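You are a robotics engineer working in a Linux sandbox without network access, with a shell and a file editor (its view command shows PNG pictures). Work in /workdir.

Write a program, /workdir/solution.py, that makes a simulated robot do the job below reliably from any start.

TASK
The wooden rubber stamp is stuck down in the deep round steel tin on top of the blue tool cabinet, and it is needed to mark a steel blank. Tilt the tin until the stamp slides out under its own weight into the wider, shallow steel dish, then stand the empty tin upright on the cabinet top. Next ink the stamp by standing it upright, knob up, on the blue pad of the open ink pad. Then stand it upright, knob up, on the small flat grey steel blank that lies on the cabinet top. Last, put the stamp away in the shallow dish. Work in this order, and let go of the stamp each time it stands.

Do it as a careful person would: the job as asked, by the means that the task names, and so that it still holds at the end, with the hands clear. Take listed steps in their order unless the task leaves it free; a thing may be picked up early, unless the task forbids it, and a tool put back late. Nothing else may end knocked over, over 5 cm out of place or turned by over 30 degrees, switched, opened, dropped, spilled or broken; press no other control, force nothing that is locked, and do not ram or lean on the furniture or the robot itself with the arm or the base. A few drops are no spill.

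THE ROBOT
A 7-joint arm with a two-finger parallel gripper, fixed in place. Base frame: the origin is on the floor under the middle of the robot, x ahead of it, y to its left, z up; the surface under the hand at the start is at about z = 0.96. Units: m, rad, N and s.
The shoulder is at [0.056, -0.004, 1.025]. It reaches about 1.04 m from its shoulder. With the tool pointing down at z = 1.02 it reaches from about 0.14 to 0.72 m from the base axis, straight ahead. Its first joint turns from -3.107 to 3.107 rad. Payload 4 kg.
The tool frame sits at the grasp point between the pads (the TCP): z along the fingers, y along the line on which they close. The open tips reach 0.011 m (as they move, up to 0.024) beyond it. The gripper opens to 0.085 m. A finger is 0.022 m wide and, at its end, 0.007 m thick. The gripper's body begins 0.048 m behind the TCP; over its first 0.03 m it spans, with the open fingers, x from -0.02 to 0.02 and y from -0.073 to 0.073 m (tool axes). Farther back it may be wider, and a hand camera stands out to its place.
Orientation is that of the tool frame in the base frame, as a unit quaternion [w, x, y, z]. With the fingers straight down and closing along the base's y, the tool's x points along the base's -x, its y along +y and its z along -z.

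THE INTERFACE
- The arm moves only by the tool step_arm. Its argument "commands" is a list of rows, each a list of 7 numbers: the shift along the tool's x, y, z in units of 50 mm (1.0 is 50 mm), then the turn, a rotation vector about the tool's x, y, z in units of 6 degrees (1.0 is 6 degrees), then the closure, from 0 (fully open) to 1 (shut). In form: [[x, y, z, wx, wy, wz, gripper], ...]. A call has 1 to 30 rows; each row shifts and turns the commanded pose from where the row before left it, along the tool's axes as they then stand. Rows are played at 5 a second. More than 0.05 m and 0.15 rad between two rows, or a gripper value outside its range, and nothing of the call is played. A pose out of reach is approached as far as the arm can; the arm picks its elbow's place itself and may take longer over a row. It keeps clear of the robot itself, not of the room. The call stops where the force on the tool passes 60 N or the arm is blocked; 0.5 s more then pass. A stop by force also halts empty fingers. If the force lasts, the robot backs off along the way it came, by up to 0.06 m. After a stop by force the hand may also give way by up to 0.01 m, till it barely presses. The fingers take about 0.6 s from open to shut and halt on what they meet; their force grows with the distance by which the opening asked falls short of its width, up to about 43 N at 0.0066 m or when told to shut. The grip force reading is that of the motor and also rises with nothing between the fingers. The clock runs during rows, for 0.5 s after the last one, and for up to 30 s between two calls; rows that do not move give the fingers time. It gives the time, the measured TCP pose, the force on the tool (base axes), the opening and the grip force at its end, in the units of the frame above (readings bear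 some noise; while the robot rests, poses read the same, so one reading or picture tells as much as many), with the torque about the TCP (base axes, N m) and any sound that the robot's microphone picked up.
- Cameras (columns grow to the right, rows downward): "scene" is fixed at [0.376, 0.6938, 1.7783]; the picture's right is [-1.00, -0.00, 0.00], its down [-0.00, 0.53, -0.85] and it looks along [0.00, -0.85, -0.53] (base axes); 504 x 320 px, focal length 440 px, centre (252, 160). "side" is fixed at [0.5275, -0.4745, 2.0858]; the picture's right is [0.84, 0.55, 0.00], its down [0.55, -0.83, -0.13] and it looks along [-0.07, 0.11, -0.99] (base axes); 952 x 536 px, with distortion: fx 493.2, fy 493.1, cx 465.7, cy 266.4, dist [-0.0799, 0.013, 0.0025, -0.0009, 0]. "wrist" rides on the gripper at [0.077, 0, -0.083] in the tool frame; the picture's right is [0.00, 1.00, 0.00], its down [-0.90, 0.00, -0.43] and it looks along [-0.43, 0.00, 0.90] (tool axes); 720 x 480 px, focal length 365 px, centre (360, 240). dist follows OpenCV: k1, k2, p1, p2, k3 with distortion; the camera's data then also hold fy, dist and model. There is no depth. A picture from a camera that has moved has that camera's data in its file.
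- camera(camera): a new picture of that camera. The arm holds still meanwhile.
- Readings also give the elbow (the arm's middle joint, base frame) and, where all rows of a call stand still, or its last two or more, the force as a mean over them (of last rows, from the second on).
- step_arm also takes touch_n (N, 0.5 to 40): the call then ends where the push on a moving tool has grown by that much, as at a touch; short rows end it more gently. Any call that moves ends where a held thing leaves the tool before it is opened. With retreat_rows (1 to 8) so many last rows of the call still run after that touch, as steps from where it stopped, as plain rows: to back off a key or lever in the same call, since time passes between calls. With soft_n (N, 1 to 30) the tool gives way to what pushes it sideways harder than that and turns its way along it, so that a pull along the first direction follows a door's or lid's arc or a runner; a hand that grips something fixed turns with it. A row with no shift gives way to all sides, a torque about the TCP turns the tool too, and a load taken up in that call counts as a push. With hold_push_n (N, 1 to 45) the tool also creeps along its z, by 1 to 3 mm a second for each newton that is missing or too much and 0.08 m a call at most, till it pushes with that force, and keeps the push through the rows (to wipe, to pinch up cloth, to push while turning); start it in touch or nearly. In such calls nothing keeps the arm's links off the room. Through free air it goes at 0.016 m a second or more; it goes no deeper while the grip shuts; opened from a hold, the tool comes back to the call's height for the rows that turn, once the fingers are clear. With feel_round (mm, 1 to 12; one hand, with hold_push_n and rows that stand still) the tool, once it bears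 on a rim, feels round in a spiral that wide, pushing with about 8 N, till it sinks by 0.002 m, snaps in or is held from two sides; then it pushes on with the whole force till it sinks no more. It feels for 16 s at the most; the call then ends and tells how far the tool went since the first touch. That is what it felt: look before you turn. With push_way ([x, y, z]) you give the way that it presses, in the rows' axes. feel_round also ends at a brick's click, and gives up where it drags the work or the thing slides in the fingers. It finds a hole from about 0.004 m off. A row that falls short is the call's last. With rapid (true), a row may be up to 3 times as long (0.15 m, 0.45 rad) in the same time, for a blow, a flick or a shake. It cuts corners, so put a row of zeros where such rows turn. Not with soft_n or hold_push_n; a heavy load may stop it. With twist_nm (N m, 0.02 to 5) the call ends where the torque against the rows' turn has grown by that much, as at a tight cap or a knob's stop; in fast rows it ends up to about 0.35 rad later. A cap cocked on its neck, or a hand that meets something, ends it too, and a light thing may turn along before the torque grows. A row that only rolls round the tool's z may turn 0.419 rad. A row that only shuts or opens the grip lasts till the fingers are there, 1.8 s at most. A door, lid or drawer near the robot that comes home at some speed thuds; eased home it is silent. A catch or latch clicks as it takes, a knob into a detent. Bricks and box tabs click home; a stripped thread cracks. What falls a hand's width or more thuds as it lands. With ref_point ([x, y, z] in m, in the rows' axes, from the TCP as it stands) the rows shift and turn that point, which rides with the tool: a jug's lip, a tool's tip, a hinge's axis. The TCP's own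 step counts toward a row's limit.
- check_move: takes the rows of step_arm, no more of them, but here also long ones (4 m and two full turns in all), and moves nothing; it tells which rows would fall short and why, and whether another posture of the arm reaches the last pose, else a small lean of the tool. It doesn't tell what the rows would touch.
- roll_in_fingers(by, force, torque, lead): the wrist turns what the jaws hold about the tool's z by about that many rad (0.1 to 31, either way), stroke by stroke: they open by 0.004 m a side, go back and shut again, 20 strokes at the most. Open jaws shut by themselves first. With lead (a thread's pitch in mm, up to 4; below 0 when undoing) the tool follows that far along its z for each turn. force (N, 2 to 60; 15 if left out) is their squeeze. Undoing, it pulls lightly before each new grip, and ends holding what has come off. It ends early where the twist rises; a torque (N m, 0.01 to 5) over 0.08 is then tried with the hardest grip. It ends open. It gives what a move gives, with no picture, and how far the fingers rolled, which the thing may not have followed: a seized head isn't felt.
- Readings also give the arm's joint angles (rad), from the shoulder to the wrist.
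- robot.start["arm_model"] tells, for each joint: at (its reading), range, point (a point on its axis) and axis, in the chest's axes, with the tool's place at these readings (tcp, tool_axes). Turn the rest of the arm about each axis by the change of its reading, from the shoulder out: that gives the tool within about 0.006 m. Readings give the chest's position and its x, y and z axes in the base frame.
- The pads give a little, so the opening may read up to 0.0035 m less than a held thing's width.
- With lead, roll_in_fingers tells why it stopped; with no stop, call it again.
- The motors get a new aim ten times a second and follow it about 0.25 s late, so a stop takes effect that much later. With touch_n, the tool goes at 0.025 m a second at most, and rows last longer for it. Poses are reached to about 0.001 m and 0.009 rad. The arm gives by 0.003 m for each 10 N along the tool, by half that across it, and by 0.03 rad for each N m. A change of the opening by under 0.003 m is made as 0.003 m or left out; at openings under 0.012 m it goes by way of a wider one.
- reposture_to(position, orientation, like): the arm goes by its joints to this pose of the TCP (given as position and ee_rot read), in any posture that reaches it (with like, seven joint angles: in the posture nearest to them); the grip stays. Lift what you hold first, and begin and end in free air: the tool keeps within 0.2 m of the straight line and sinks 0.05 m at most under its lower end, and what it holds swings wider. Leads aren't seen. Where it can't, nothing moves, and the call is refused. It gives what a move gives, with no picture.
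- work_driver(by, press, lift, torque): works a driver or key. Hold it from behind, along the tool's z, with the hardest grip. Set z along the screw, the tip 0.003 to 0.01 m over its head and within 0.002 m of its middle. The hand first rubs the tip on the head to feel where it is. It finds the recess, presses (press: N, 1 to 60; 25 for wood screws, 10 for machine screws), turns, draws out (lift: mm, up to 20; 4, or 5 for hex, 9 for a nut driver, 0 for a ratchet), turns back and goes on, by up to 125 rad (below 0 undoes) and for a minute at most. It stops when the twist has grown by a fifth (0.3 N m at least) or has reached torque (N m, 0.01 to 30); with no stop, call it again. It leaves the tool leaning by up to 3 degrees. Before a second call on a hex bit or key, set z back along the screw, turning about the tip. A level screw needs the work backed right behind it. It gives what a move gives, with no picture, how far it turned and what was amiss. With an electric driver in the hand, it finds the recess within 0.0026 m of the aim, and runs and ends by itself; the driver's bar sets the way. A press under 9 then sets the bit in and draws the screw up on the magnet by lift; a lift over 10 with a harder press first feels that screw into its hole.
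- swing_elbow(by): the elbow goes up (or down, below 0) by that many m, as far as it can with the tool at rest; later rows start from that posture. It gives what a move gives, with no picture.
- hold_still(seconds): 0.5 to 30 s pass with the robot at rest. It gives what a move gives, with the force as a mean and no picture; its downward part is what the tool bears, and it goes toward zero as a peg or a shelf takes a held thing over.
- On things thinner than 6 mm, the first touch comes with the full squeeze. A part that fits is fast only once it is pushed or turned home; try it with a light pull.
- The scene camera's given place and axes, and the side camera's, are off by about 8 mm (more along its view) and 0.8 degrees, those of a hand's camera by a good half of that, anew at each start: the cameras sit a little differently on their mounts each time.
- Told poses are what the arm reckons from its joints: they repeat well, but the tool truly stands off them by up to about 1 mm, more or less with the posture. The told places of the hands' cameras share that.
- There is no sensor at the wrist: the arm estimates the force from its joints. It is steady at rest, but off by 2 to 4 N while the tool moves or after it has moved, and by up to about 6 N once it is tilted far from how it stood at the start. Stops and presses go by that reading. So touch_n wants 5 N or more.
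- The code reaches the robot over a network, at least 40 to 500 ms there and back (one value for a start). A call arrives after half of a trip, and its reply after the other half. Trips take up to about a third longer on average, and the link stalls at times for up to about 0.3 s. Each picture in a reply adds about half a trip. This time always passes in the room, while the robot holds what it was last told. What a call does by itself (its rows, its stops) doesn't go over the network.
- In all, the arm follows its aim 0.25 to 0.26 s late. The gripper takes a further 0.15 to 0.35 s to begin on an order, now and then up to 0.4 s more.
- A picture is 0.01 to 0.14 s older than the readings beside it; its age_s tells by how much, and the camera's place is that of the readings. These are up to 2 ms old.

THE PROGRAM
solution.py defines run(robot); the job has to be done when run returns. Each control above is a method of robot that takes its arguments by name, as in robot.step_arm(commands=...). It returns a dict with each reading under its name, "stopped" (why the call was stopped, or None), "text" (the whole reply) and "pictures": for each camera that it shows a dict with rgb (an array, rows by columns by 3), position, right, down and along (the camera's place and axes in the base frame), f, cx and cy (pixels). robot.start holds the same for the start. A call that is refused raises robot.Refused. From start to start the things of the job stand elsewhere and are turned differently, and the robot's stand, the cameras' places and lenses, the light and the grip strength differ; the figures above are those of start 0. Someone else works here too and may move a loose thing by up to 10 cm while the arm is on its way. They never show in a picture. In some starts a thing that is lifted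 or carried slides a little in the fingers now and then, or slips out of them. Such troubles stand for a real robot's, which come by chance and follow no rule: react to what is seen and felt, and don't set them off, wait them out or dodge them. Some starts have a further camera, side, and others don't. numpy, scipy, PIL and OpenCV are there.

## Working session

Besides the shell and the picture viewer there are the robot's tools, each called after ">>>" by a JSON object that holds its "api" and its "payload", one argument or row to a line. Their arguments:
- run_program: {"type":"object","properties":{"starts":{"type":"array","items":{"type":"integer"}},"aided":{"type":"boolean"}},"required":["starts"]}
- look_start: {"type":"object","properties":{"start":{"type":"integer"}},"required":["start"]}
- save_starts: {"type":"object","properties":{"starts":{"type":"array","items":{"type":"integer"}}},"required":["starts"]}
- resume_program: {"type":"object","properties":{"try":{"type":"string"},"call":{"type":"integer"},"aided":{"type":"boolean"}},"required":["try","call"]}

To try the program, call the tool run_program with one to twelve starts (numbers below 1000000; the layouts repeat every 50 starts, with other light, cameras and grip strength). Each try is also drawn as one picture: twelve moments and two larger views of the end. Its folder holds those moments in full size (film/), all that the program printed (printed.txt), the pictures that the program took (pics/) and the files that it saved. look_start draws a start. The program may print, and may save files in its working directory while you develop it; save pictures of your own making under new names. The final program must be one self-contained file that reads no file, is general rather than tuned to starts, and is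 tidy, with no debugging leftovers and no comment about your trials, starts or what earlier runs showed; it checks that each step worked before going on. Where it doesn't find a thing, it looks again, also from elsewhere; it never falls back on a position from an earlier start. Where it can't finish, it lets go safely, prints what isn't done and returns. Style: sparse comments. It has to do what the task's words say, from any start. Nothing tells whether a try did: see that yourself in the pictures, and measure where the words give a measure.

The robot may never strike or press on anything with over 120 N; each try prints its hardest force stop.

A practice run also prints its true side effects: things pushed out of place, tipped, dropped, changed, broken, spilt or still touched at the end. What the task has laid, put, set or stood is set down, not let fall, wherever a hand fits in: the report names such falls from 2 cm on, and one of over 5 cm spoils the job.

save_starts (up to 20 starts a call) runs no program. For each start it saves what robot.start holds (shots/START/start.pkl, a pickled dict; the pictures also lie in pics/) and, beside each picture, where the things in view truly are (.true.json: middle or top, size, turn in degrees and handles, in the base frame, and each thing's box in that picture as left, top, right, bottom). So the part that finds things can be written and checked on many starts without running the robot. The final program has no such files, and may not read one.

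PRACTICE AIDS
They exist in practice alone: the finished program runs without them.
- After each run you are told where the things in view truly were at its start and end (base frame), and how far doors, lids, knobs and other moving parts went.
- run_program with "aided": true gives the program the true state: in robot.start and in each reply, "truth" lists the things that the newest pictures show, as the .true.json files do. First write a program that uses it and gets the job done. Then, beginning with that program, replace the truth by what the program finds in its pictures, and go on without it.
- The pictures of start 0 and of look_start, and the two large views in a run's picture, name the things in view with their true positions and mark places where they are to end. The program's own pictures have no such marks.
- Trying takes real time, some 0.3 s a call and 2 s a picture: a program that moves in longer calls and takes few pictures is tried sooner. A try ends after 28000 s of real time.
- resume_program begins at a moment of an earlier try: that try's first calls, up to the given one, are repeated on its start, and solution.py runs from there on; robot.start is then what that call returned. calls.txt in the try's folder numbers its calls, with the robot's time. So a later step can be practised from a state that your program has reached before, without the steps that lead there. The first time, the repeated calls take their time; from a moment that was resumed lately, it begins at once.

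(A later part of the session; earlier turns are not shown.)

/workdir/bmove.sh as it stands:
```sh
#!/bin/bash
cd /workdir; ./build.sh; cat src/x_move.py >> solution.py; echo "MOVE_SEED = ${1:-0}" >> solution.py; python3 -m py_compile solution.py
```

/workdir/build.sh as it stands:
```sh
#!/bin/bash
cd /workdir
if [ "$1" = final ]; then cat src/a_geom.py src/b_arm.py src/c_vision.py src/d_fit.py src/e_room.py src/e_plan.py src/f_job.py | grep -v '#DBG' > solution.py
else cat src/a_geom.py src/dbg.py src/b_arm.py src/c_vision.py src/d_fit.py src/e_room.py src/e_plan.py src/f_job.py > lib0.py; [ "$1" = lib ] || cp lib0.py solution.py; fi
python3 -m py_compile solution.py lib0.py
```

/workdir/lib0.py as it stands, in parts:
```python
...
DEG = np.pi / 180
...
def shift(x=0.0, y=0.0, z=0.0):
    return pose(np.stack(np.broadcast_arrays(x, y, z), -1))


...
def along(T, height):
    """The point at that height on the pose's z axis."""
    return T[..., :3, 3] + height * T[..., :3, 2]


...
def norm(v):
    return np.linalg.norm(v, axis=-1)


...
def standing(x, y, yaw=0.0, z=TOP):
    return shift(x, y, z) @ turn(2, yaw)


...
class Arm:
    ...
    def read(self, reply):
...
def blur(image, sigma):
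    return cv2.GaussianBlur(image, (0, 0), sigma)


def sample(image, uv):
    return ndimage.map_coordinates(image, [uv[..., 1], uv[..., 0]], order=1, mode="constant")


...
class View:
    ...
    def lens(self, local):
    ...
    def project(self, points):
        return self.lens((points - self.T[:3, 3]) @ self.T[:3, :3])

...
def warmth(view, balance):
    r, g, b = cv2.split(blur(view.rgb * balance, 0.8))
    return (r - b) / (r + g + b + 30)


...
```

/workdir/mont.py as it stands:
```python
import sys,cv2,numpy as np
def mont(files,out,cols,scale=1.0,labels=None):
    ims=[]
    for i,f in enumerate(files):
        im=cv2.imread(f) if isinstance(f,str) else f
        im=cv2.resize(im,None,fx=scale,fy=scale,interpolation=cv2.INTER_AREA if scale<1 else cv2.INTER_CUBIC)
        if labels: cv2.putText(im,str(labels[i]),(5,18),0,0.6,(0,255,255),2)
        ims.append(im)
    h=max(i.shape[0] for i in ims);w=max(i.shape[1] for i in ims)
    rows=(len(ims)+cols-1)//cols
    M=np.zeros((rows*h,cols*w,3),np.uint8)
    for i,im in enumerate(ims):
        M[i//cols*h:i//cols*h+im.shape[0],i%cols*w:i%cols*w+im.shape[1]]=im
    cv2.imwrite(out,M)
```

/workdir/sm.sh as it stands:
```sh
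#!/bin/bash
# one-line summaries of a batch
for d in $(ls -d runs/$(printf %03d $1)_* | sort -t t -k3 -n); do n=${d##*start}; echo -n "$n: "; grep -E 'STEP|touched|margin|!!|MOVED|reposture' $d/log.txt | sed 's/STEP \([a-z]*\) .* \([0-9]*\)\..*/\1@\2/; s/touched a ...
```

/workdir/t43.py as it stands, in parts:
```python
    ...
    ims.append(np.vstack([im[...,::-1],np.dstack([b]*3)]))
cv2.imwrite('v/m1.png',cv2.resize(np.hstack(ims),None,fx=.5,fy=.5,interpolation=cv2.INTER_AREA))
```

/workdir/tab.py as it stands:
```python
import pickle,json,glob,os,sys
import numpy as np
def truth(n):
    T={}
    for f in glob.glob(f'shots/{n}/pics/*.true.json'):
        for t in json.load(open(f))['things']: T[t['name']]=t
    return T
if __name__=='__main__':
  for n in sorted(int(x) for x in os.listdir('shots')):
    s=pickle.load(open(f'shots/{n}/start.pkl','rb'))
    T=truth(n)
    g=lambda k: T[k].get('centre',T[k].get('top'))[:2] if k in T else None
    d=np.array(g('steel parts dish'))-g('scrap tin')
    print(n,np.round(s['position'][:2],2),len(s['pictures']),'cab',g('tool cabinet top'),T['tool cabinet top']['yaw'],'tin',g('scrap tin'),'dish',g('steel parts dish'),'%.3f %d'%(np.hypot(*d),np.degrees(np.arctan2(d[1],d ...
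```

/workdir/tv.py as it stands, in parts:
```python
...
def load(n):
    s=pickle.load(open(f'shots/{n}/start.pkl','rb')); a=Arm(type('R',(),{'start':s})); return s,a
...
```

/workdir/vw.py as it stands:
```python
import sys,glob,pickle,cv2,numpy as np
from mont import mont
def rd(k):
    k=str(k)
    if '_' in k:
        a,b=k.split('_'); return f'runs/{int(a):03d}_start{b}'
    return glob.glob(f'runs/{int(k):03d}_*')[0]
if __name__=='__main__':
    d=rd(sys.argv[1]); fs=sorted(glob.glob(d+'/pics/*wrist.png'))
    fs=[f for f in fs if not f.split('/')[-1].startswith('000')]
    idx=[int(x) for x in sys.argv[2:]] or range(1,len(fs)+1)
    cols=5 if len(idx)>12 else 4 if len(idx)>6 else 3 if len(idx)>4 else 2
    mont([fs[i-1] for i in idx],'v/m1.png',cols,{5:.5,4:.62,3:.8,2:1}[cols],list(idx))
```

>>> {"api": "run_program", "payload": {
  "starts": [219,230,231,232,233,235,237,238],
  "aided": true
}}

```text
start 219: the program ran to its end; ended at 508 s after 210 calls; force stops 0; side effects: none; picture: runs/024_start219/film.png
truly, at the start (base frame, m): scrap tin middle [0.55, -0.29, 0.997], turned -90.0 degrees; steel parts dish middle [0.54, -0.44, 0.981], turned -90.0 degrees; tool cabinet top top [0.476, -0.37, 0.96], turned -90.0 degrees; rubber stamp middle [0.55, -0.29, 1.003], turned -90.0 degrees; ink pad middle [0.365, -0.608, 0.968], turned 90.0 degrees; short steel blank middle [0.321, -0.139, 0.964], turned 179.0 degrees
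truly, at the end (base frame, m): scrap tin middle [0.509, -0.152, 0.997], turned -82.0 degrees; steel parts dish middle [0.54, -0.44, 0.981], turned -90.0 degrees; tool cabinet top top [0.476, -0.37, 0.96], turned -90.0 degrees; rubber stamp middle [0.54, -0.44, 1.013], turned -30.0 degrees; ink pad middle [0.365, -0.608, 0.968], turned 90.0 degrees; short steel blank middle [0.321, -0.139, 0.964], turned 179.0 degrees; masking tape middle [0.61, -0.64, 0.972], turned -90.0 degrees; top tool cabinet drawer middle [0.377, -0.37, 0.872], slid to 0.0 (shut 0.0, open 0.375); second tool cabinet drawer middle [0.377, -0.37, 0.779], slid to 0.0 (shut 0.0, open 0.375)
truly, parts that move: top tool cabinet drawer slides from 0 (shut) to 375 (open) mm: 0 at the start, 0 to 0 on the way, 0 at the end; second tool cabinet drawer slides from 0 (shut) to 375 (open) mm: 0 at the start, 0 to 0 on the way, 0 at the end; third tool cabinet drawer slides from 0 (shut) to 375 (open) mm: 0 at the start, 0 to 0 on the way, 0 at the end
the tin is no longer where it was
the dish is no longer where it was
the stamp has slipped out of the fingers
the stamp has slipped out of the fingers
the stamp is no longer where it was
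Done.

start 230: the program ran to its end; ended at 424 s after 143 calls; force stops 0; side effects: none; picture: runs/024_start230/film.png
truly, at the start (base frame, m): scrap tin middle [0.55, -0.157, 0.997], turned -90.0 degrees; steel parts dish middle [0.565, -0.338, 0.981], turned -80.0 degrees; tool cabinet top top [0.476, -0.37, 0.96], turned -90.0 degrees; rubber stamp middle [0.55, -0.157, 1.003], turned -90.0 degrees; ink pad middle [0.393, -0.513, 0.968], turned 101.0 degrees; short steel blank middle [0.372, -0.349, 0.964], turned 168.0 degrees; top tool cabinet drawer middle [0.377, -0.37, 0.872], slid to 0.0 (shut 0.0, open 0.375)
truly, at the end (base frame, m): scrap tin middle [0.555, -0.125, 0.997], turned -77.0 degrees; steel parts dish middle [0.565, -0.338, 0.981], turned -80.0 degrees; tool cabinet top top [0.476, -0.37, 0.96], turned -90.0 degrees; rubber stamp middle [0.564, -0.335, 1.013], turned -1.0 degrees; ink pad middle [0.393, -0.513, 0.968], turned 101.0 degrees; short steel blank middle [0.372, -0.349, 0.964], turned 168.0 degrees; masking tape middle [0.61, -0.507, 0.972], turned -90.0 degrees; top tool cabinet drawer middle [0.377, -0.37, 0.872], slid to 0.0 (shut 0.0, open 0.375); second tool cabinet drawer middle [0.377, -0.37, 0.779], slid to 0.0 (shut 0.0, open 0.375)
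truly, parts that move: top tool cabinet drawer slides from 0 (shut) to 375 (open) mm: 0 at the start, 0 to 0 on the way, 0 at the end; second tool cabinet drawer slides from 0 (shut) to 375 (open) mm: 0 at the start, 0 to 0 on the way, 0 at the end; third tool cabinet drawer slides from 0 (shut) to 375 (open) mm: 0 at the start, 0 to 0 on the way, 0 at the end; fourth tool cabinet drawer slides from 0 (shut) to 375 (open) mm: 0 at the start, 0 to 0 on the way, 0 at the end
the pad is no longer where it was
the stamp is no longer where it was
the blank is no longer where it was
the stamp is no longer where it was
Done.

start 231: the program ran to its end; ended at 376 s after 148 calls; force stops 0; side effects: none; picture: runs/024_start231/film.png
truly, at the start (base frame, m): scrap tin middle [0.55, -0.115, 0.997], turned -90.0 degrees; steel parts dish middle [0.515, -0.276, 0.981], turned 18.0 degrees; tool cabinet top top [0.476, -0.32, 0.96], turned -90.0 degrees; rubber stamp middle [0.55, -0.115, 1.003], turned -90.0 degrees; ink pad middle [0.341, -0.272, 0.968], turned -172.0 degrees; short steel blank middle [0.304, -0.12, 0.964], turned 120.0 degrees; top tool cabinet drawer middle [0.377, -0.32, 0.872], slid to 0.0 (shut 0.0, open 0.375)
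truly, at the end (base frame, m): scrap tin middle [0.558, -0.085, 0.997], turned -71.0 degrees; steel parts dish middle [0.509, -0.274, 0.981], turned 10.0 degrees; tool cabinet top top [0.476, -0.32, 0.96], turned -90.0 degrees; rubber stamp middle [0.511, -0.273, 1.013], turned -90.0 degrees; ink pad middle [0.341, -0.272, 0.968], turned -172.0 degrees; short steel blank middle [0.304, -0.12, 0.964], turned 120.0 degrees; masking tape middle [0.61, -0.465, 0.972], turned -90.0 degrees; top tool cabinet drawer middle [0.377, -0.32, 0.872], slid to 0.0 (shut 0.0, open 0.375); second tool cabinet drawer middle [0.377, -0.32, 0.779], slid to 0.0 (shut 0.0, open 0.375)
truly, parts that move: top tool cabinet drawer slides from 0 (shut) to 375 (open) mm: 0 at the start, 0 to 0 on the way, 0 at the end; second tool cabinet drawer slides from 0 (shut) to 375 (open) mm: 0 at the start, 0 to 0 on the way, 0 at the end; third tool cabinet drawer slides from 0 (shut) to 375 (open) mm: 0 at the start, 0 to 0 on the way, 0 at the end; fourth tool cabinet drawer slides from 0 (shut) to 375 (open) mm: 0 at the start, 0 to 0 on the way, 0 at the end
the tin is no longer where it was
the dish is no longer where it was
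the blank is no longer where it was
Done.

start 232: the program ran to its end; ended at 334 s after 147 calls; force stops 0; side effects: none; picture: runs/024_start232/film.png
truly, at the start (base frame, m): scrap tin middle [0.55, -0.172, 0.997], turned -90.0 degrees; steel parts dish middle [0.54, -0.322, 0.981], turned -90.0 degrees; tool cabinet top top [0.476, -0.42, 0.96], turned -90.0 degrees; rubber stamp middle [0.55, -0.172, 1.003], turned -90.0 degrees; ink pad middle [0.351, -0.584, 0.968], turned 140.0 degrees; short steel blank middle [0.39, -0.237, 0.964], turned -10.0 degrees; top tool cabinet drawer middle [0.377, -0.42, 0.872], slid to 0.0 (shut 0.0, open 0.375)
truly, at the end (base frame, m): scrap tin middle [0.381, -0.343, 0.997], turned 56.0 degrees; steel parts dish middle [0.54, -0.322, 0.981], turned -90.0 degrees; tool cabinet top top [0.476, -0.42, 0.96], turned -90.0 degrees; rubber stamp middle [0.541, -0.321, 1.013], turned -16.0 degrees; ink pad middle [0.351, -0.584, 0.968], turned 140.0 degrees; short steel blank middle [0.39, -0.237, 0.964], turned -10.0 degrees; masking tape middle [0.61, -0.522, 0.972], turned -90.0 degrees; top tool cabinet drawer middle [0.377, -0.42, 0.872], slid to 0.0 (shut 0.0, open 0.375); second tool cabinet drawer middle [0.377, -0.42, 0.779], slid to 0.0 (shut 0.0, open 0.375)
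truly, parts that move: top tool cabinet drawer slides from 0 (shut) to 375 (open) mm: 0 at the start, 0 to 0 on the way, 0 at the end; second tool cabinet drawer slides from 0 (shut) to 375 (open) mm: 0 at the start, 0 to 0 on the way, 0 at the end; third tool cabinet drawer slides from 0 (shut) to 375 (open) mm: 0 at the start, 0 to 0 on the way, 0 at the end; fourth tool cabinet drawer slides from 0 (shut) to 375 (open) mm: 0 at the start, 0 to 0 on the way, 0 at the end
the tin is no longer where it was
the dish is no longer where it was
the stamp is no longer where it was
Done.

start 233: the program ran to its end; ended at 400 s after 160 calls; force stops 0; side effects: none; picture: runs/024_start233/film.png
truly, at the start (base frame, m): scrap tin middle [0.6, -0.193, 0.997], turned -90.0 degrees; steel parts dish middle [0.59, -0.343, 0.981], turned -90.0 degrees; tool cabinet top top [0.526, -0.37, 0.96], turned -90.0 degrees; rubber stamp middle [0.6, -0.193, 1.003], turned -90.0 degrees; ink pad middle [0.414, -0.411, 0.968], turned 44.0 degrees; short steel blank middle [0.43, -0.239, 0.964], turned -2.0 degrees; top tool cabinet drawer middle [0.427, -0.37, 0.872], slid to 0.0 (shut 0.0, open 0.375)
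truly, at the end (base frame, m): scrap tin middle [0.585, -0.132, 0.997], turned 1.0 degrees; steel parts dish middle [0.59, -0.343, 0.981], turned -90.0 degrees; tool cabinet top top [0.526, -0.37, 0.96], turned -90.0 degrees; rubber stamp middle [0.589, -0.342, 1.013], turned 105.0 degrees; ink pad middle [0.414, -0.411, 0.968], turned 44.0 degrees; short steel blank middle [0.43, -0.239, 0.964], turned -2.0 degrees; masking tape middle [0.66, -0.543, 0.972], turned -90.0 degrees; top tool cabinet drawer middle [0.427, -0.37, 0.872], slid to 0.0 (shut 0.0, open 0.375); second tool cabinet drawer middle [0.427, -0.37, 0.779], slid to 0.0 (shut 0.0, open 0.375)
truly, parts that move: top tool cabinet drawer slides from 0 (shut) to 375 (open) mm: 0 at the start, 0 to 0 on the way, 0 at the end; second tool cabinet drawer slides from 0 (shut) to 375 (open) mm: 0 at the start, 0 to 0 on the way, 0 at the end; third tool cabinet drawer slides from 0 (shut) to 375 (open) mm: 0 at the start, 0 to 0 on the way, 0 at the end; fourth tool cabinet drawer slides from 0 (shut) to 375 (open) mm: 0 at the start, 0 to 0 on the way, 0 at the end
the tin is no longer where it was
the dish is no longer where it was
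the stamp is no longer where it was
the dish is no longer where it was
Done.

start 235: the program ran to its end; ended at 396 s after 163 calls; force stops 0; side effects: none; picture: runs/024_start235/film.png
truly, at the start (base frame, m): scrap tin middle [0.55, -0.084, 0.997], turned -90.0 degrees; steel parts dish middle [0.461, -0.232, 0.981], turned -93.0 degrees; tool cabinet top top [0.476, -0.32, 0.96], turned -90.0 degrees; rubber stamp middle [0.55, -0.084, 1.003], turned -90.0 degrees; ink pad middle [0.383, -0.409, 0.968], turned -64.0 degrees; short steel blank middle [0.371, -0.074, 0.964], turned 71.0 degrees; top tool cabinet drawer middle [0.377, -0.32, 0.872], slid to 0.0 (shut 0.0, open 0.375)
truly, at the end (base frame, m): scrap tin middle [0.601, -0.145, 0.997], turned -52.0 degrees; steel parts dish middle [0.461, -0.232, 0.981], turned -93.0 degrees; tool cabinet top top [0.476, -0.32, 0.96], turned -90.0 degrees; rubber stamp middle [0.459, -0.231, 1.013], turned -30.0 degrees; ink pad middle [0.383, -0.409, 0.968], turned -64.0 degrees; short steel blank middle [0.371, -0.074, 0.964], turned 71.0 degrees; top tool cabinet drawer middle [0.377, -0.32, 0.872], slid to 0.0 (shut 0.0, open 0.375); masking tape middle [0.61, -0.434, 0.972], turned -90.0 degrees; second tool cabinet drawer middle [0.377, -0.32, 0.779], slid to 0.0 (shut 0.0, open 0.375)
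truly, parts that move: top tool cabinet drawer slides from 0 (shut) to 375 (open) mm: 0 at the start, 0 to 0 on the way, 0 at the end; second tool cabinet drawer slides from 0 (shut) to 375 (open) mm: 0 at the start, 0 to 0 on the way, 0 at the end; third tool cabinet drawer slides from 0 (shut) to 375 (open) mm: 0 at the start, 0 to 0 on the way, 0 at the end; fourth tool cabinet drawer slides from 0 (shut) to 375 (open) mm: 0 at the start, 0 to 0 on the way, 0 at the end
the dish is no longer where it was
the stamp is no longer where it was
the pad is no longer where it was
the stamp is no longer where it was
the dish is no longer where it was
Done.

start 237: the program ran to its end; ended at 447 s after 165 calls; force stops 0; side effects: none; picture: runs/024_start237/film.png
truly, at the start (base frame, m): scrap tin middle [0.6, -0.234, 0.997], turned -90.0 degrees; steel parts dish middle [0.539, -0.389, 0.981], turned 177.0 degrees; tool cabinet top top [0.526, -0.42, 0.96], turned -90.0 degrees; rubber stamp middle [0.6, -0.234, 1.003], turned -90.0 degrees; ink pad middle [0.45, -0.665, 0.968], turned -48.0 degrees; short steel blank middle [0.473, -0.191, 0.964], turned -84.0 degrees
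truly, at the end (base frame, m): scrap tin middle [0.641, -0.203, 0.997], turned 33.0 degrees; steel parts dish middle [0.539, -0.389, 0.981], turned 177.0 degrees; tool cabinet top top [0.526, -0.42, 0.96], turned -90.0 degrees; rubber stamp middle [0.539, -0.39, 1.013], turned 76.0 degrees; ink pad middle [0.45, -0.665, 0.968], turned -48.0 degrees; short steel blank middle [0.473, -0.191, 0.964], turned -84.0 degrees; top tool cabinet drawer middle [0.427, -0.42, 0.872], slid to 0.0 (shut 0.0, open 0.375); masking tape middle [0.66, -0.584, 0.972], turned -90.0 degrees; second tool cabinet drawer middle [0.427, -0.42, 0.779], slid to 0.0 (shut 0.0, open 0.375)
truly, parts that move: top tool cabinet drawer slides from 0 (shut) to 375 (open) mm: 0 at the start, 0 to 0 on the way, 0 at the end; second tool cabinet drawer slides from 0 (shut) to 375 (open) mm: 0 at the start, 0 to 0 on the way, 0 at the end; third tool cabinet drawer slides from 0 (shut) to 375 (open) mm: 0 at the start, 0 to 0 on the way, 0 at the end; fourth tool cabinet drawer slides from 0 (shut) to 375 (open) mm: 0 at the start, 0 to 0 on the way, 0 at the end
the dish is no longer where it was
the arm did not get there (stopped in row 4: the force on the tool changed by as much as was asked; the commanded pose now lies on the row's line, as far along as the tool got)
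Done.

start 238: the program ran to its end; ended at 387 s after 163 calls; force stops 0; side effects: none; picture: runs/024_start238/film.png
truly, at the start (base frame, m): scrap tin middle [0.55, -0.121, 0.997], turned -90.0 degrees; steel parts dish middle [0.374, -0.308, 0.981], turned -145.0 degrees; tool cabinet top top [0.476, -0.32, 0.96], turned -90.0 degrees; rubber stamp middle [0.55, -0.121, 1.003], turned -90.0 degrees; ink pad middle [0.345, -0.507, 0.968], turned -74.0 degrees; short steel blank middle [0.423, -0.104, 0.964], turned 80.0 degrees
truly, at the end (base frame, m): scrap tin middle [0.584, -0.112, 0.997], turned -29.0 degrees; steel parts dish middle [0.374, -0.308, 0.981], turned -145.0 degrees; tool cabinet top top [0.476, -0.32, 0.96], turned -90.0 degrees; rubber stamp middle [0.375, -0.307, 1.013], turned -47.0 degrees; ink pad middle [0.345, -0.507, 0.968], turned -74.0 degrees; short steel blank middle [0.423, -0.104, 0.964], turned 80.0 degrees; top tool cabinet drawer middle [0.377, -0.32, 0.872], slid to 0.0 (shut 0.0, open 0.375); masking tape middle [0.61, -0.471, 0.972], turned -90.0 degrees; second tool cabinet drawer middle [0.377, -0.32, 0.779], slid to 0.0 (shut 0.0, open 0.375)
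truly, parts that move: top tool cabinet drawer slides from 0 (shut) to 375 (open) mm: 0 at the start, 0 to 0 on the way, 0 at the end; second tool cabinet drawer slides from 0 (shut) to 375 (open) mm: 0 at the start, 0 to 0 on the way, 0 at the end; third tool cabinet drawer slides from 0 (shut) to 375 (open) mm: 0 at the start, 0 to 0 on the way, 0 at the end; fourth tool cabinet drawer slides from 0 (shut) to 375 (open) mm: 0 at the start, 0 to 0 on the way, 0 at the end
the dish is no longer where it was
the dish is no longer where it was
Done.
```

```bash
cd /workdir && ./sm.sh 24 | sed 's/!DISPLACE[^]]*\]//g; s/![a-z]* is no longer where it was//g; s/MOVED [a-z]*//g' | tr -s ' ' | cut -c1-230; ./build.sh final; grep -n -E 'log\(|DBG|pickle|self\.reply|truth' solution.py | grep -v np.log; cp solution.py solution_final1.py
```

```text
219: find@0 RP pour@53 t2 stand@170 t6 ink@192 t-4 p(-219,-13,96) t0 p(19,15,0) stand@310 !stamp SLIP !stamp SLIP t1 b(18,7,0) put@425 RP t-1 !Done. 
230: find@0 RP pour@12 stand@80 t0 ink@110 t0 p(20,15,1) stand@208 RP t-0 b(19,9,0) put@344 t1 !Done. 
231: find@0 RP pour@13 t2 stand@159 t1 ink@185 t0 p(16,4,1) stand@244 t2 b(18,6,0) put@324 t0 !Done. 
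232: find@0 RP pour@11 t0 stand@141 t1 ink@163 t1 p(20,16,0) stand@219 t2 b(20,8,0) put@266 t0 !Done. 
233: find@0 RP pour@13 t2 RP stand@167 t0 ink@193 t-0 p(18,8,0) stand@257 t1 b(19,9,0) put@308 t1 !Done. 
235: find@0 RP pour@12 t-1 stand@125 t1 ink@152 t1 p(20,15,0) stand@264 t-0 b(19,9,0) put@313 t1 !Done. 
237: find@0 RP pour@12 t0 RP !arm did not get there (stopped in row 4: force on tool changed by as much as was asked; commanded pose now lies on row's line, as far along as tool got) stand@174 t2 ink@203 t0 p(16,6,0) stand@276 t1 
238: find@0 RP pour@16 t2 stand@146 t1 ink@169 t-2 p(-15,-70,5) t1 p(20,16,0) stand@271 t-0 b(19,6,0) put@327 t1 !Done. 
```

>>> {"api": "run_program", "payload": {
  "starts": [301,303,305,308,310,312,314,321,324,326,334,336]
}}

```text
start 301: the program ran to its end; ended at 255 s after 106 calls; force stops 0; side effects: none; picture: runs/025_start301/film.png
truly, at the start (base frame, m): scrap tin middle [0.6, -0.1, 0.997], turned -90.0 degrees; steel parts dish middle [0.59, -0.25, 0.981], turned -90.0 degrees; tool cabinet top top [0.526, -0.32, 0.96], turned -90.0 degrees; rubber stamp middle [0.6, -0.1, 1.003], turned -90.0 degrees; ink pad middle [0.436, -0.559, 0.968], turned 119.0 degrees; short steel blank middle [0.422, -0.195, 0.964], turned -136.0 degrees; top tool cabinet drawer middle [0.427, -0.32, 0.872], slid to 0.0 (shut 0.0, open 0.375)
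truly, at the end (base frame, m): scrap tin middle [0.61, -0.081, 0.997], turned -91.0 degrees; steel parts dish middle [0.59, -0.25, 0.981], turned -90.0 degrees; tool cabinet top top [0.526, -0.32, 0.96], turned -90.0 degrees; rubber stamp middle [0.588, -0.249, 1.013], turned -135.0 degrees; ink pad middle [0.436, -0.559, 0.968], turned 120.0 degrees; short steel blank middle [0.422, -0.195, 0.964], turned -136.0 degrees; masking tape middle [0.66, -0.45, 0.972], turned -90.0 degrees; top tool cabinet drawer middle [0.427, -0.32, 0.872], slid to 0.0 (shut 0.0, open 0.375); second tool cabinet drawer middle [0.427, -0.32, 0.779], slid to 0.0 (shut 0.0, open 0.375)
truly, parts that move: top tool cabinet drawer slides from 0 (shut) to 375 (open) mm: 0 at the start, 0 to 0 on the way, 0 at the end; second tool cabinet drawer slides from 0 (shut) to 375 (open) mm: 0 at the start, 0 to 0 on the way, 0 at the end; third tool cabinet drawer slides from 0 (shut) to 375 (open) mm: 0 at the start, 0 to 0 on the way, 0 at the end
Done.

start 303: the program ran to its end; ended at 289 s after 107 calls; force stops 0; side effects: none; picture: runs/025_start303/film.png
truly, at the start (base frame, m): scrap tin middle [0.6, -0.215, 0.997], turned -90.0 degrees; steel parts dish middle [0.59, -0.365, 0.981], turned -90.0 degrees; tool cabinet top top [0.526, -0.37, 0.96], turned -90.0 degrees; rubber stamp middle [0.6, -0.215, 1.003], turned -90.0 degrees; ink pad middle [0.497, -0.572, 0.968], turned 139.0 degrees; short steel blank middle [0.36, -0.131, 0.964], turned -28.0 degrees; top tool cabinet drawer middle [0.427, -0.37, 0.872], slid to 0.0 (shut 0.0, open 0.375)
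truly, at the end (base frame, m): scrap tin middle [0.601, -0.131, 0.997], turned -66.0 degrees; steel parts dish middle [0.59, -0.365, 0.981], turned -90.0 degrees; tool cabinet top top [0.526, -0.37, 0.96], turned -90.0 degrees; rubber stamp middle [0.59, -0.365, 1.013], turned 136.0 degrees; ink pad middle [0.497, -0.573, 0.968], turned 139.0 degrees; short steel blank middle [0.36, -0.131, 0.964], turned -28.0 degrees; masking tape middle [0.66, -0.565, 0.972], turned -90.0 degrees; top tool cabinet drawer middle [0.427, -0.37, 0.872], slid to 0.0 (shut 0.0, open 0.375); second tool cabinet drawer middle [0.427, -0.37, 0.779], slid to 0.0 (shut 0.0, open 0.375)
truly, parts that move: top tool cabinet drawer slides from 0 (shut) to 375 (open) mm: 0 at the start, 0 to 0 on the way, 0 at the end; second tool cabinet drawer slides from 0 (shut) to 375 (open) mm: 0 at the start, 0 to 0 on the way, 0 at the end; third tool cabinet drawer slides from 0 (shut) to 375 (open) mm: 0 at the start, 0 to 0 on the way, 0 at the end
Done.

start 305: the program ran to its end; ended at 342 s after 126 calls; force stops 0; side effects: none; picture: runs/025_start305/film.png
truly, at the start (base frame, m): scrap tin middle [0.6, -0.247, 0.997], turned -90.0 degrees; steel parts dish middle [0.566, -0.437, 0.981], turned 93.0 degrees; tool cabinet top top [0.526, -0.42, 0.96], turned -90.0 degrees; rubber stamp middle [0.6, -0.247, 1.003], turned -90.0 degrees; ink pad middle [0.387, -0.383, 0.968], turned 7.0 degrees; short steel blank middle [0.422, -0.233, 0.964], turned -110.0 degrees
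truly, at the end (base frame, m): scrap tin middle [0.605, -0.219, 0.997], turned -92.0 degrees; steel parts dish middle [0.566, -0.437, 0.981], turned 93.0 degrees; tool cabinet top top [0.526, -0.42, 0.96], turned -90.0 degrees; rubber stamp middle [0.564, -0.432, 1.013], turned -90.0 degrees; ink pad middle [0.387, -0.383, 0.968], turned 7.0 degrees; short steel blank middle [0.422, -0.233, 0.964], turned -110.0 degrees; masking tape middle [0.66, -0.597, 0.972], turned -90.0 degrees; top tool cabinet drawer middle [0.427, -0.42, 0.872], slid to 0.0 (shut 0.0, open 0.375); second tool cabinet drawer middle [0.427, -0.42, 0.779], slid to 0.0 (shut 0.0, open 0.375)
truly, parts that move: top tool cabinet drawer slides from 0 (shut) to 375 (open) mm: 0 at the start, 0 to 0 on the way, 0 at the end; second tool cabinet drawer slides from 0 (shut) to 375 (open) mm: 0 at the start, 0 to 0 on the way, 0 at the end; third tool cabinet drawer slides from 0 (shut) to 375 (open) mm: 0 at the start, 0 to 0 on the way, 0 at the end; fourth tool cabinet drawer slides from 0 (shut) to 375 (open) mm: 0 at the start, 0 to 0 on the way, 0 at the end
Done.

start 308: the program ran to its end; ended at 281 s after 108 calls; force stops 0; side effects: none; picture: runs/025_start308/film.png
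truly, at the start (base frame, m): scrap tin middle [0.55, -0.189, 0.997], turned -90.0 degrees; steel parts dish middle [0.6, -0.384, 0.981], turned -169.0 degrees; tool cabinet top top [0.476, -0.37, 0.96], turned -90.0 degrees; rubber stamp middle [0.55, -0.189, 1.003], turned -90.0 degrees; ink pad middle [0.396, -0.515, 0.968], turned 9.0 degrees; short steel blank middle [0.373, -0.34, 0.964], turned 28.0 degrees
truly, at the end (base frame, m): scrap tin middle [0.548, -0.181, 0.997], turned -76.0 degrees; steel parts dish middle [0.6, -0.384, 0.981], turned -169.0 degrees; tool cabinet top top [0.476, -0.37, 0.96], turned -90.0 degrees; rubber stamp middle [0.599, -0.387, 1.013], turned -165.0 degrees; ink pad middle [0.396, -0.515, 0.968], turned 9.0 degrees; short steel blank middle [0.373, -0.34, 0.964], turned 28.0 degrees; masking tape middle [0.61, -0.539, 0.972], turned -90.0 degrees; top tool cabinet drawer middle [0.377, -0.37, 0.872], slid to 0.0 (shut 0.0, open 0.375); second tool cabinet drawer middle [0.377, -0.37, 0.779], slid to 0.0 (shut 0.0, open 0.375)
truly, parts that move: top tool cabinet drawer slides from 0 (shut) to 375 (open) mm: 0 at the start, 0 to 0 on the way, 0 at the end; second tool cabinet drawer slides from 0 (shut) to 375 (open) mm: 0 at the start, 0 to 0 on the way, 0 at the end; third tool cabinet drawer slides from 0 (shut) to 375 (open) mm: 0 at the start, 0 to 0 on the way, 0 at the end
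Done.

start 310: the program ran to its end; ended at 245 s after 103 calls; force stops 0; side effects: none; picture: runs/025_start310/film.png
truly, at the start (base frame, m): scrap tin middle [0.55, -0.153, 0.997], turned -90.0 degrees; steel parts dish middle [0.589, -0.339, 0.981], turned -111.0 degrees; tool cabinet top top [0.476, -0.42, 0.96], turned -90.0 degrees; rubber stamp middle [0.55, -0.153, 1.003], turned -90.0 degrees; ink pad middle [0.331, -0.431, 0.968], turned -2.0 degrees; short steel blank middle [0.309, -0.278, 0.964], turned -45.0 degrees
truly, at the end (base frame, m): scrap tin middle [0.541, -0.173, 0.997], turned -43.0 degrees; steel parts dish middle [0.589, -0.339, 0.981], turned -111.0 degrees; tool cabinet top top [0.476, -0.42, 0.96], turned -90.0 degrees; rubber stamp middle [0.587, -0.341, 1.013], turned 149.0 degrees; ink pad middle [0.331, -0.431, 0.968], turned -2.0 degrees; short steel blank middle [0.309, -0.278, 0.964], turned -45.0 degrees; masking tape middle [0.61, -0.503, 0.972], turned -90.0 degrees; top tool cabinet drawer middle [0.377, -0.42, 0.872], slid to 0.0 (shut 0.0, open 0.375); second tool cabinet drawer middle [0.377, -0.42, 0.779], slid to 0.0 (shut 0.0, open 0.375)
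truly, parts that move: top tool cabinet drawer slides from 0 (shut) to 375 (open) mm: 0 at the start, 0 to 0 on the way, 0 at the end; second tool cabinet drawer slides from 0 (shut) to 375 (open) mm: 0 at the start, 0 to 0 on the way, 0 at the end; third tool cabinet drawer slides from 0 (shut) to 375 (open) mm: 0 at the start, 0 to 0 on the way, 0 at the end
Done.

start 312: the program ran to its end; ended at 257 s after 103 calls; force stops 0; side effects: none; picture: runs/025_start312/film.png
truly, at the start (base frame, m): scrap tin middle [0.55, -0.198, 0.997], turned -90.0 degrees; steel parts dish middle [0.58, -0.354, 0.981], turned -90.0 degrees; tool cabinet top top [0.476, -0.42, 0.96], turned -90.0 degrees; rubber stamp middle [0.55, -0.198, 1.003], turned -90.0 degrees; ink pad middle [0.433, -0.594, 0.968], turned 63.0 degrees; short steel blank middle [0.427, -0.307, 0.964], turned 47.0 degrees; top tool cabinet drawer middle [0.377, -0.42, 0.872], slid to 0.0 (shut 0.0, open 0.375)
truly, at the end (base frame, m): scrap tin middle [0.546, -0.18, 0.997], turned -65.0 degrees; steel parts dish middle [0.58, -0.354, 0.981], turned -90.0 degrees; tool cabinet top top [0.476, -0.42, 0.96], turned -90.0 degrees; rubber stamp middle [0.582, -0.355, 1.013], turned -151.0 degrees; ink pad middle [0.433, -0.594, 0.968], turned 63.0 degrees; short steel blank middle [0.427, -0.307, 0.964], turned 47.0 degrees; masking tape middle [0.61, -0.548, 0.972], turned -90.0 degrees; top tool cabinet drawer middle [0.377, -0.42, 0.872], slid to 0.0 (shut 0.0, open 0.375); second tool cabinet drawer middle [0.377, -0.42, 0.779], slid to 0.0 (shut 0.0, open 0.375)
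truly, parts that move: top tool cabinet drawer slides from 0 (shut) to 375 (open) mm: 0 at the start, 0 to 0 on the way, 0 at the end; second tool cabinet drawer slides from 0 (shut) to 375 (open) mm: 0 at the start, 0 to 0 on the way, 0 at the end; third tool cabinet drawer slides from 0 (shut) to 375 (open) mm: 0 at the start, 0 to 0 on the way, 0 at the end
Done.

start 314: the program ran to its end; ended at 299 s after 119 calls; force stops 0; side effects: none; picture: runs/025_start314/film.png
truly, at the start (base frame, m): scrap tin middle [0.578, -0.31, 0.997], turned -90.0 degrees; steel parts dish middle [0.58, -0.49, 0.981], turned -67.0 degrees; tool cabinet top top [0.476, -0.42, 0.96], turned -90.0 degrees; rubber stamp middle [0.578, -0.31, 1.003], turned -90.0 degrees; ink pad middle [0.372, -0.445, 0.968], turned -15.0 degrees; short steel blank middle [0.32, -0.185, 0.964], turned -70.0 degrees; top tool cabinet drawer middle [0.377, -0.42, 0.872], slid to 0.0 (shut 0.0, open 0.375)
truly, at the end (base frame, m): scrap tin middle [0.576, -0.282, 0.997], turned -75.0 degrees; steel parts dish middle [0.58, -0.49, 0.981], turned -67.0 degrees; tool cabinet top top [0.476, -0.42, 0.96], turned -90.0 degrees; rubber stamp middle [0.578, -0.486, 1.013], turned -60.0 degrees; ink pad middle [0.372, -0.445, 0.968], turned -15.0 degrees; short steel blank middle [0.32, -0.185, 0.964], turned -70.0 degrees; masking tape middle [0.638, -0.66, 0.972], turned -90.0 degrees; top tool cabinet drawer middle [0.377, -0.42, 0.872], slid to 0.0 (shut 0.0, open 0.375)
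truly, parts that move: top tool cabinet drawer slides from 0 (shut) to 375 (open) mm: 0 at the start, 0 to 0 on the way, 0 at the end; second tool cabinet drawer slides from 0 (shut) to 375 (open) mm: 0 at the start, 0 to 0 on the way, 0 at the end
the fingers missed the stamp
Done.

start 321: the program ran to its end; ended at 274 s after 105 calls; force stops 0; side effects: none; picture: runs/025_start321/film.png
truly, at the start (base frame, m): scrap tin middle [0.54, 0.309, 0.997], turned -45.0 degrees; steel parts dish middle [0.668, 0.183, 0.981], turned 44.0 degrees; tool cabinet top top [0.598, 0.146, 0.96], turned -45.0 degrees; rubber stamp middle [0.54, 0.309, 1.003], turned -45.0 degrees; ink pad middle [0.69, -0.042, 0.968], turned 109.0 degrees; short steel blank middle [0.366, 0.26, 0.964], turned -86.0 degrees
truly, at the end (base frame, m): scrap tin middle [0.516, 0.356, 0.997], turned -30.0 degrees; steel parts dish middle [0.668, 0.183, 0.981], turned 44.0 degrees; tool cabinet top top [0.598, 0.146, 0.96], turned -45.0 degrees; rubber stamp middle [0.668, 0.185, 1.013], turned -120.0 degrees; ink pad middle [0.69, -0.043, 0.968], turned 109.0 degrees; short steel blank middle [0.366, 0.26, 0.964], turned -86.0 degrees; masking tape middle [0.829, 0.104, 0.972], turned -45.0 degrees; top tool cabinet drawer middle [0.528, 0.076, 0.872], slid to 0.0 (shut 0.0, open 0.375); second tool cabinet drawer middle [0.528, 0.076, 0.779], slid to 0.0 (shut 0.0, open 0.375)
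truly, parts that move: top tool cabinet drawer slides from 0 (shut) to 375 (open) mm: 0 at the start, 0 to 0 on the way, 0 at the end; second tool cabinet drawer slides from 0 (shut) to 375 (open) mm: 0 at the start, 0 to 0 on the way, 0 at the end; third tool cabinet drawer slides from 0 (shut) to 375 (open) mm: 0 at the start, 0 to 0 on the way, 0 at the end
Done.

start 324: the program ran to its end; ended at 274 s after 108 calls; force stops 0; side effects: none; picture: runs/025_start324/film.png
truly, at the start (base frame, m): scrap tin middle [0.55, -0.095, 0.997], turned -90.0 degrees; steel parts dish middle [0.523, -0.257, 0.981], turned 13.0 degrees; tool cabinet top top [0.476, -0.37, 0.96], turned -90.0 degrees; rubber stamp middle [0.55, -0.095, 1.003], turned -90.0 degrees; ink pad middle [0.445, -0.529, 0.968], turned -70.0 degrees; short steel blank middle [0.324, -0.27, 0.964], turned 136.0 degrees
truly, at the end (base frame, m): scrap tin middle [0.376, -0.137, 0.997], turned -112.0 degrees; steel parts dish middle [0.523, -0.257, 0.981], turned 13.0 degrees; tool cabinet top top [0.476, -0.37, 0.96], turned -90.0 degrees; rubber stamp middle [0.521, -0.257, 1.013], turned -30.0 degrees; ink pad middle [0.445, -0.529, 0.968], turned -70.0 degrees; short steel blank middle [0.324, -0.27, 0.964], turned 136.0 degrees; masking tape middle [0.61, -0.445, 0.972], turned -90.0 degrees; top tool cabinet drawer middle [0.377, -0.37, 0.872], slid to 0.0 (shut 0.0, open 0.375); second tool cabinet drawer middle [0.377, -0.37, 0.779], slid to 0.0 (shut 0.0, open 0.375)
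truly, parts that move: top tool cabinet drawer slides from 0 (shut) to 375 (open) mm: 0 at the start, 0 to 0 on the way, 0 at the end; second tool cabinet drawer slides from 0 (shut) to 375 (open) mm: 0 at the start, 0 to 0 on the way, 0 at the end; third tool cabinet drawer slides from 0 (shut) to 375 (open) mm: 0 at the start, 0 to 0 on the way, 0 at the end
Done.

start 326: the program ran to its end; ended at 264 s after 105 calls; force stops 0; side effects: none; picture: runs/025_start326/film.png
truly, at the start (base frame, m): scrap tin middle [0.55, -0.219, 0.997], turned -90.0 degrees; steel parts dish middle [0.624, -0.402, 0.981], turned -107.0 degrees; tool cabinet top top [0.476, -0.37, 0.96], turned -90.0 degrees; rubber stamp middle [0.55, -0.219, 1.003], turned -90.0 degrees; ink pad middle [0.359, -0.549, 0.968], turned -100.0 degrees; short steel blank middle [0.372, -0.269, 0.964], turned 163.0 degrees; top tool cabinet drawer middle [0.377, -0.37, 0.872], slid to 0.0 (shut 0.0, open 0.375)
truly, at the end (base frame, m): scrap tin middle [0.555, -0.201, 0.997], turned -94.0 degrees; steel parts dish middle [0.624, -0.402, 0.981], turned -107.0 degrees; tool cabinet top top [0.476, -0.37, 0.96], turned -90.0 degrees; rubber stamp middle [0.624, -0.399, 1.013], turned -15.0 degrees; ink pad middle [0.359, -0.549, 0.968], turned -100.0 degrees; short steel blank middle [0.372, -0.269, 0.964], turned 163.0 degrees; masking tape middle [0.61, -0.569, 0.972], turned -90.0 degrees; top tool cabinet drawer middle [0.377, -0.37, 0.872], slid to 0.0 (shut 0.0, open 0.375); second tool cabinet drawer middle [0.377, -0.37, 0.779], slid to 0.0 (shut 0.0, open 0.375)
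truly, parts that move: top tool cabinet drawer slides from 0 (shut) to 375 (open) mm: 0 at the start, 0 to 0 on the way, 0 at the end; second tool cabinet drawer slides from 0 (shut) to 375 (open) mm: 0 at the start, 0 to 0 on the way, 0 at the end; third tool cabinet drawer slides from 0 (shut) to 375 (open) mm: 0 at the start, 0 to 0 on the way, 0 at the end
Done.

start 334: the program ran to its end; ended at 242 s after 103 calls; force stops 0; side effects: none; picture: runs/025_start334/film.png
truly, at the start (base frame, m): scrap tin middle [0.55, -0.092, 0.997], turned -90.0 degrees; steel parts dish middle [0.391, -0.279, 0.981], turned 30.0 degrees; tool cabinet top top [0.476, -0.32, 0.96], turned -90.0 degrees; rubber stamp middle [0.55, -0.092, 1.003], turned -90.0 degrees; ink pad middle [0.425, -0.483, 0.968], turned -158.0 degrees; short steel blank middle [0.382, -0.105, 0.964], turned -153.0 degrees; top tool cabinet drawer middle [0.377, -0.32, 0.872], slid to 0.0 (shut 0.0, open 0.375)
truly, at the end (base frame, m): scrap tin middle [0.568, -0.085, 0.997], turned -94.0 degrees; steel parts dish middle [0.391, -0.279, 0.981], turned 30.0 degrees; tool cabinet top top [0.476, -0.32, 0.96], turned -90.0 degrees; rubber stamp middle [0.391, -0.278, 1.013], turned 179.0 degrees; ink pad middle [0.425, -0.483, 0.968], turned -158.0 degrees; short steel blank middle [0.382, -0.105, 0.964], turned -153.0 degrees; top tool cabinet drawer middle [0.377, -0.32, 0.872], slid to 0.0 (shut 0.0, open 0.375); masking tape middle [0.61, -0.442, 0.972], turned -90.0 degrees; second tool cabinet drawer middle [0.377, -0.32, 0.779], slid to 0.0 (shut 0.0, open 0.375)
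truly, parts that move: top tool cabinet drawer slides from 0 (shut) to 375 (open) mm: 0 at the start, 0 to 0 on the way, 0 at the end; second tool cabinet drawer slides from 0 (shut) to 375 (open) mm: 0 at the start, 0 to 0 on the way, 0 at the end; third tool cabinet drawer slides from 0 (shut) to 375 (open) mm: 0 at the start, 0 to 0 on the way, 0 at the end; fourth tool cabinet drawer slides from 0 (shut) to 375 (open) mm: 0 at the start, 0 to 0 on the way, 0 at the end
Done.

start 336: the program ran to its end; ended at 242 s after 102 calls; force stops 0; side effects: none; picture: runs/025_start336/film.png
truly, at the start (base frame, m): scrap tin middle [0.55, -0.154, 0.997], turned -90.0 degrees; steel parts dish middle [0.486, -0.313, 0.981], turned -8.0 degrees; tool cabinet top top [0.476, -0.37, 0.96], turned -90.0 degrees; rubber stamp middle [0.55, -0.154, 1.003], turned -90.0 degrees; ink pad middle [0.373, -0.6, 0.968], turned 20.0 degrees; short steel blank middle [0.428, -0.145, 0.964], turned 130.0 degrees; top tool cabinet drawer middle [0.377, -0.37, 0.872], slid to 0.0 (shut 0.0, open 0.375)
truly, at the end (base frame, m): scrap tin middle [0.604, -0.129, 0.997], turned -81.0 degrees; steel parts dish middle [0.486, -0.313, 0.981], turned -8.0 degrees; tool cabinet top top [0.476, -0.37, 0.96], turned -90.0 degrees; rubber stamp middle [0.485, -0.311, 1.013], turned -74.0 degrees; ink pad middle [0.373, -0.6, 0.968], turned 20.0 degrees; short steel blank middle [0.428, -0.145, 0.964], turned 130.0 degrees; top tool cabinet drawer middle [0.377, -0.37, 0.872], slid to 0.0 (shut 0.0, open 0.375); masking tape middle [0.61, -0.504, 0.972], turned -90.0 degrees; second tool cabinet drawer middle [0.377, -0.37, 0.779], slid to 0.0 (shut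 0.0, open 0.375)
truly, parts that move: top tool cabinet drawer slides from 0 (shut) to 375 (open) mm: 0 at the start, 0 to 0 on the way, 0 at the end; second tool cabinet drawer slides from 0 (shut) to 375 (open) mm: 0 at the start, 0 to 0 on the way, 0 at the end; third tool cabinet drawer slides from 0 (shut) to 375 (open) mm: 0 at the start, 0 to 0 on the way, 0 at the end; fourth tool cabinet drawer slides from 0 (shut) to 375 (open) mm: 0 at the start, 0 to 0 on the way, 0 at the end
Done.
```

```bash
cd /workdir && cat > chk.py <<'E'
"""montage of the program's own pictures: stamp poured, on pad, on blank, put away"""
import sys,glob,json,cv2,numpy as np,lib0
from lib0 import *
from tab import truth
from PIL import Image
rows=[]
for d in sorted(glob.glob(f'runs/{int(sys.argv[1]):03d}_*')):
    n=int(d.split('start')[1]); Tr=truth(n%50)
    P={}
    for k,v in (('pad','ink pad'),('blank','short steel blank'),('dish','steel parts dish')):
        t=Tr[v]; T=standing(*t['centre'][:2],t['yaw']*DEG); P[k]=T@shift(0,-0.036,0) if k=='pad' else T
    V=[]
    for f in sorted(glob.glob(d+'/pics/*wrist.png')):
        j=json.load(open(f[:-4]+'.json')) if glob.glob(f[:-4]+'.json') else None
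        if j is None: continue
        j['rgb']=np.array(Image.open(f).convert('RGB')); V.append((int(f.split('/')[-1][:3]),View(j)))
    tiles=[]; after=0
    for k,h in (('dish',0.03),('pad',0.07),('blank',0.065),('dish',0.07)):
        p=along(P[k],h); best=None
        for i,v in (V[::-1] if len(tiles)==3 else V):
            if i<=after: continue
            dist=norm(p-v.T[:3,3]); uv=v.project(p)
            if not(0.16<dist<0.34 and 100<uv[0]<620 and 40<uv[1]<400): continue
            w=warmth(v,np.ones(3,np.float32)); r=int((0.03 if h<0.05 else 0.008)*v.focal[0]/dist); u=uv.astype(int)
            big=int(0.07*v.focal[0]/dist); bg=np.percentile(w[max(u[1]-big,0):u[1]+big,max(u[0]-big,0):u[0]+big],30)
            frac=(w[max(u[1]-r,0):u[1]+r,u[0]-r:u[0]+r]>bg+0.1).mean()
            if frac>(0.2 if h<0.05 else 0.7): best=(i,v,v.project(along(P[k],0.03)),dist); break
        if best is None: tiles.append(np.zeros((160,160,3),np.uint8)); continue
        i,v,uv,dist=best; after=i; s=int(0.19*v.focal[0]/dist)
        im=cv2.resize(cv2.getRectSubPix(v.rgb.astype(np.uint8),(s,s),tuple(map(float,uv))),(160,160),interpolation=cv2.INTER_AREA)[...,::-1].copy()
        cv2.putText(im,f'{n} #{i}',(2,14),0,0.5,(0,255,255),1); tiles.append(im)
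    rows.append(np.hstack(tiles))
rows+=[0*rows[0]]*(len(rows)%2)
h=len(rows)//2
cv2.imwrite('v/m1.png',np.hstack([np.vstack(rows[:h]),np.vstack(rows[h:])]))
E
OMP_NUM_THREADS=1 python3 chk.py 25; ls runs/025_start314/pics | head -5
```

```text
000_scene.json
000_scene.png
000_side.json
000_side.png
000_wrist.json
```

View /workdir/v/m1.png

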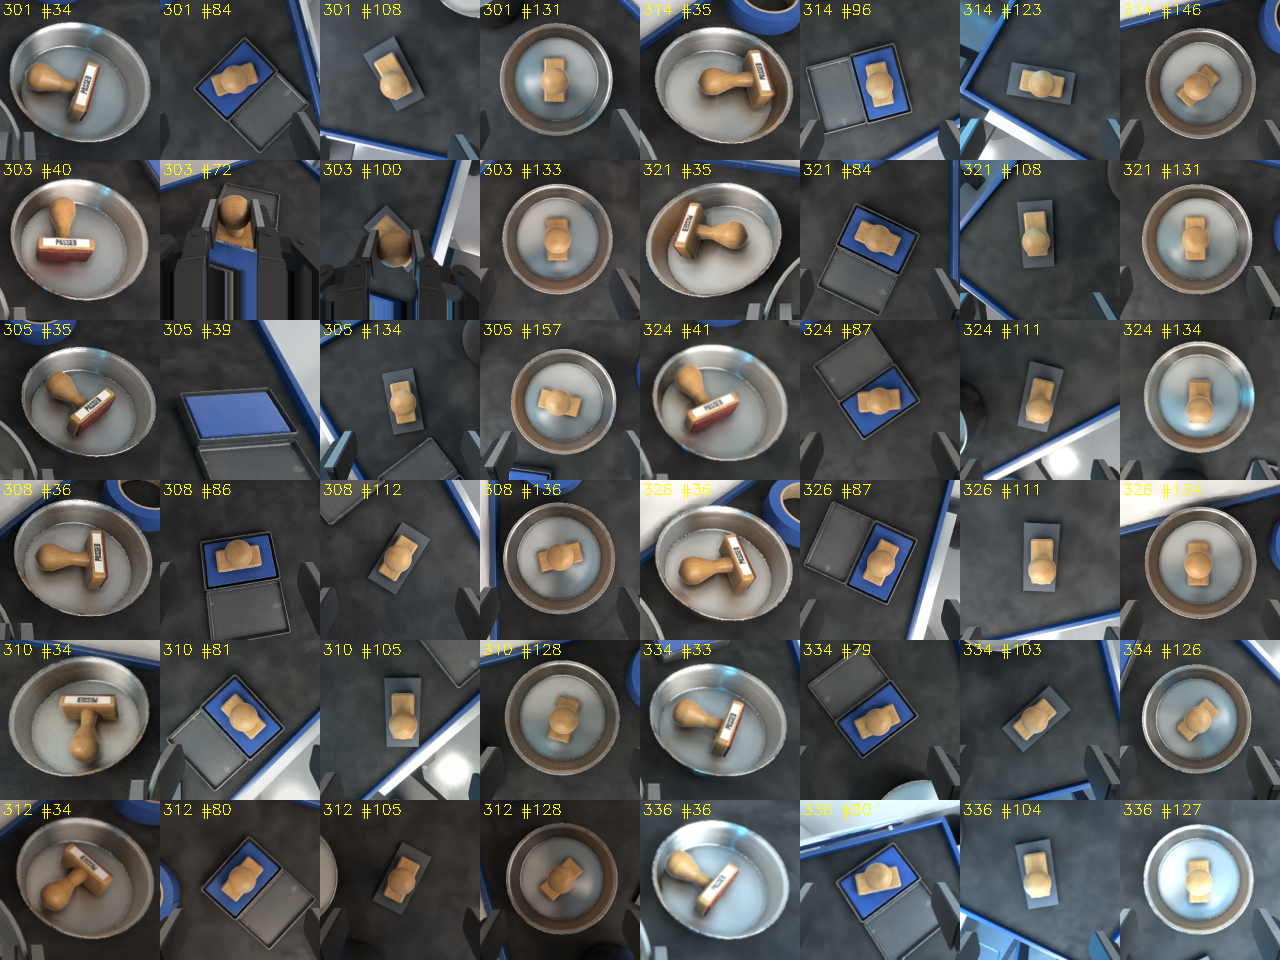

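```bash
cd /workdir && python3 - <<'E'
s=open('chk.py').read()
s=s.replace("if frac>(0.2 if h<0.05 else 0.7): best=(i,v,v.project(along(P[k],0.03)),dist); break",
"""pads=sample(blur(v.rgb.max(-1),3),v.lens(np.array([0,0,1.])))
            tcp=v.T@np.array([0,0.033,0.108,1])
            if frac>(0.2 if h<0.05 else 0.7) and (h<0.05 or (norm(tcp[:3]-p)>0.055 and v.T[2,2]<-0.7 and w[u[1],u[0]]>0.1)): best=(i,v,v.project(along(P[k],0.03)),dist); break""").replace("pads=sample(blur(v.rgb.max(-1),3),v.lens(np.array([0,0,1.])))\n            ","")
s=s.replace("for d in sorted(glob.glob(f'runs/{int(sys.argv[1]):03d}_*')):","for d in sorted(glob.glob(f'runs/{int(sys.argv[1]):03d}_*')):\n    if sys.argv[2:] and d.split('start')[1] not in sys.argv[2:]: continue")
open('chk.py','w').write(s)
E
OMP_NUM_THREADS=1 python3 chk.py 25 303 305; cp v/m1.png v/m2.png; ls runs/025_start314/pics/*wrist.png | sed 's/.*\///; s/_wrist.png//' | tr '\n' ' '; python3 vw.py 25_314 14 15 16 17 18 19; python3 -c "
import cv2,numpy as np
a=cv2.imread('v/m1.png');b=cv2.imread('v/m2.png');a=cv2.resize(a,(1280,int(a.shape[0]*1280/a.shape[1])),interpolation=cv2.INTER_AREA);cv2.imwrite('v/m1.png',np.vstack([b,a]))"
```

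```text
000 004 006 009 013 019 021 025 035 036 039 049 052 055 059 069 071 075 081 085 096 098 102 107 111 123 125 129 134 137 146 
```

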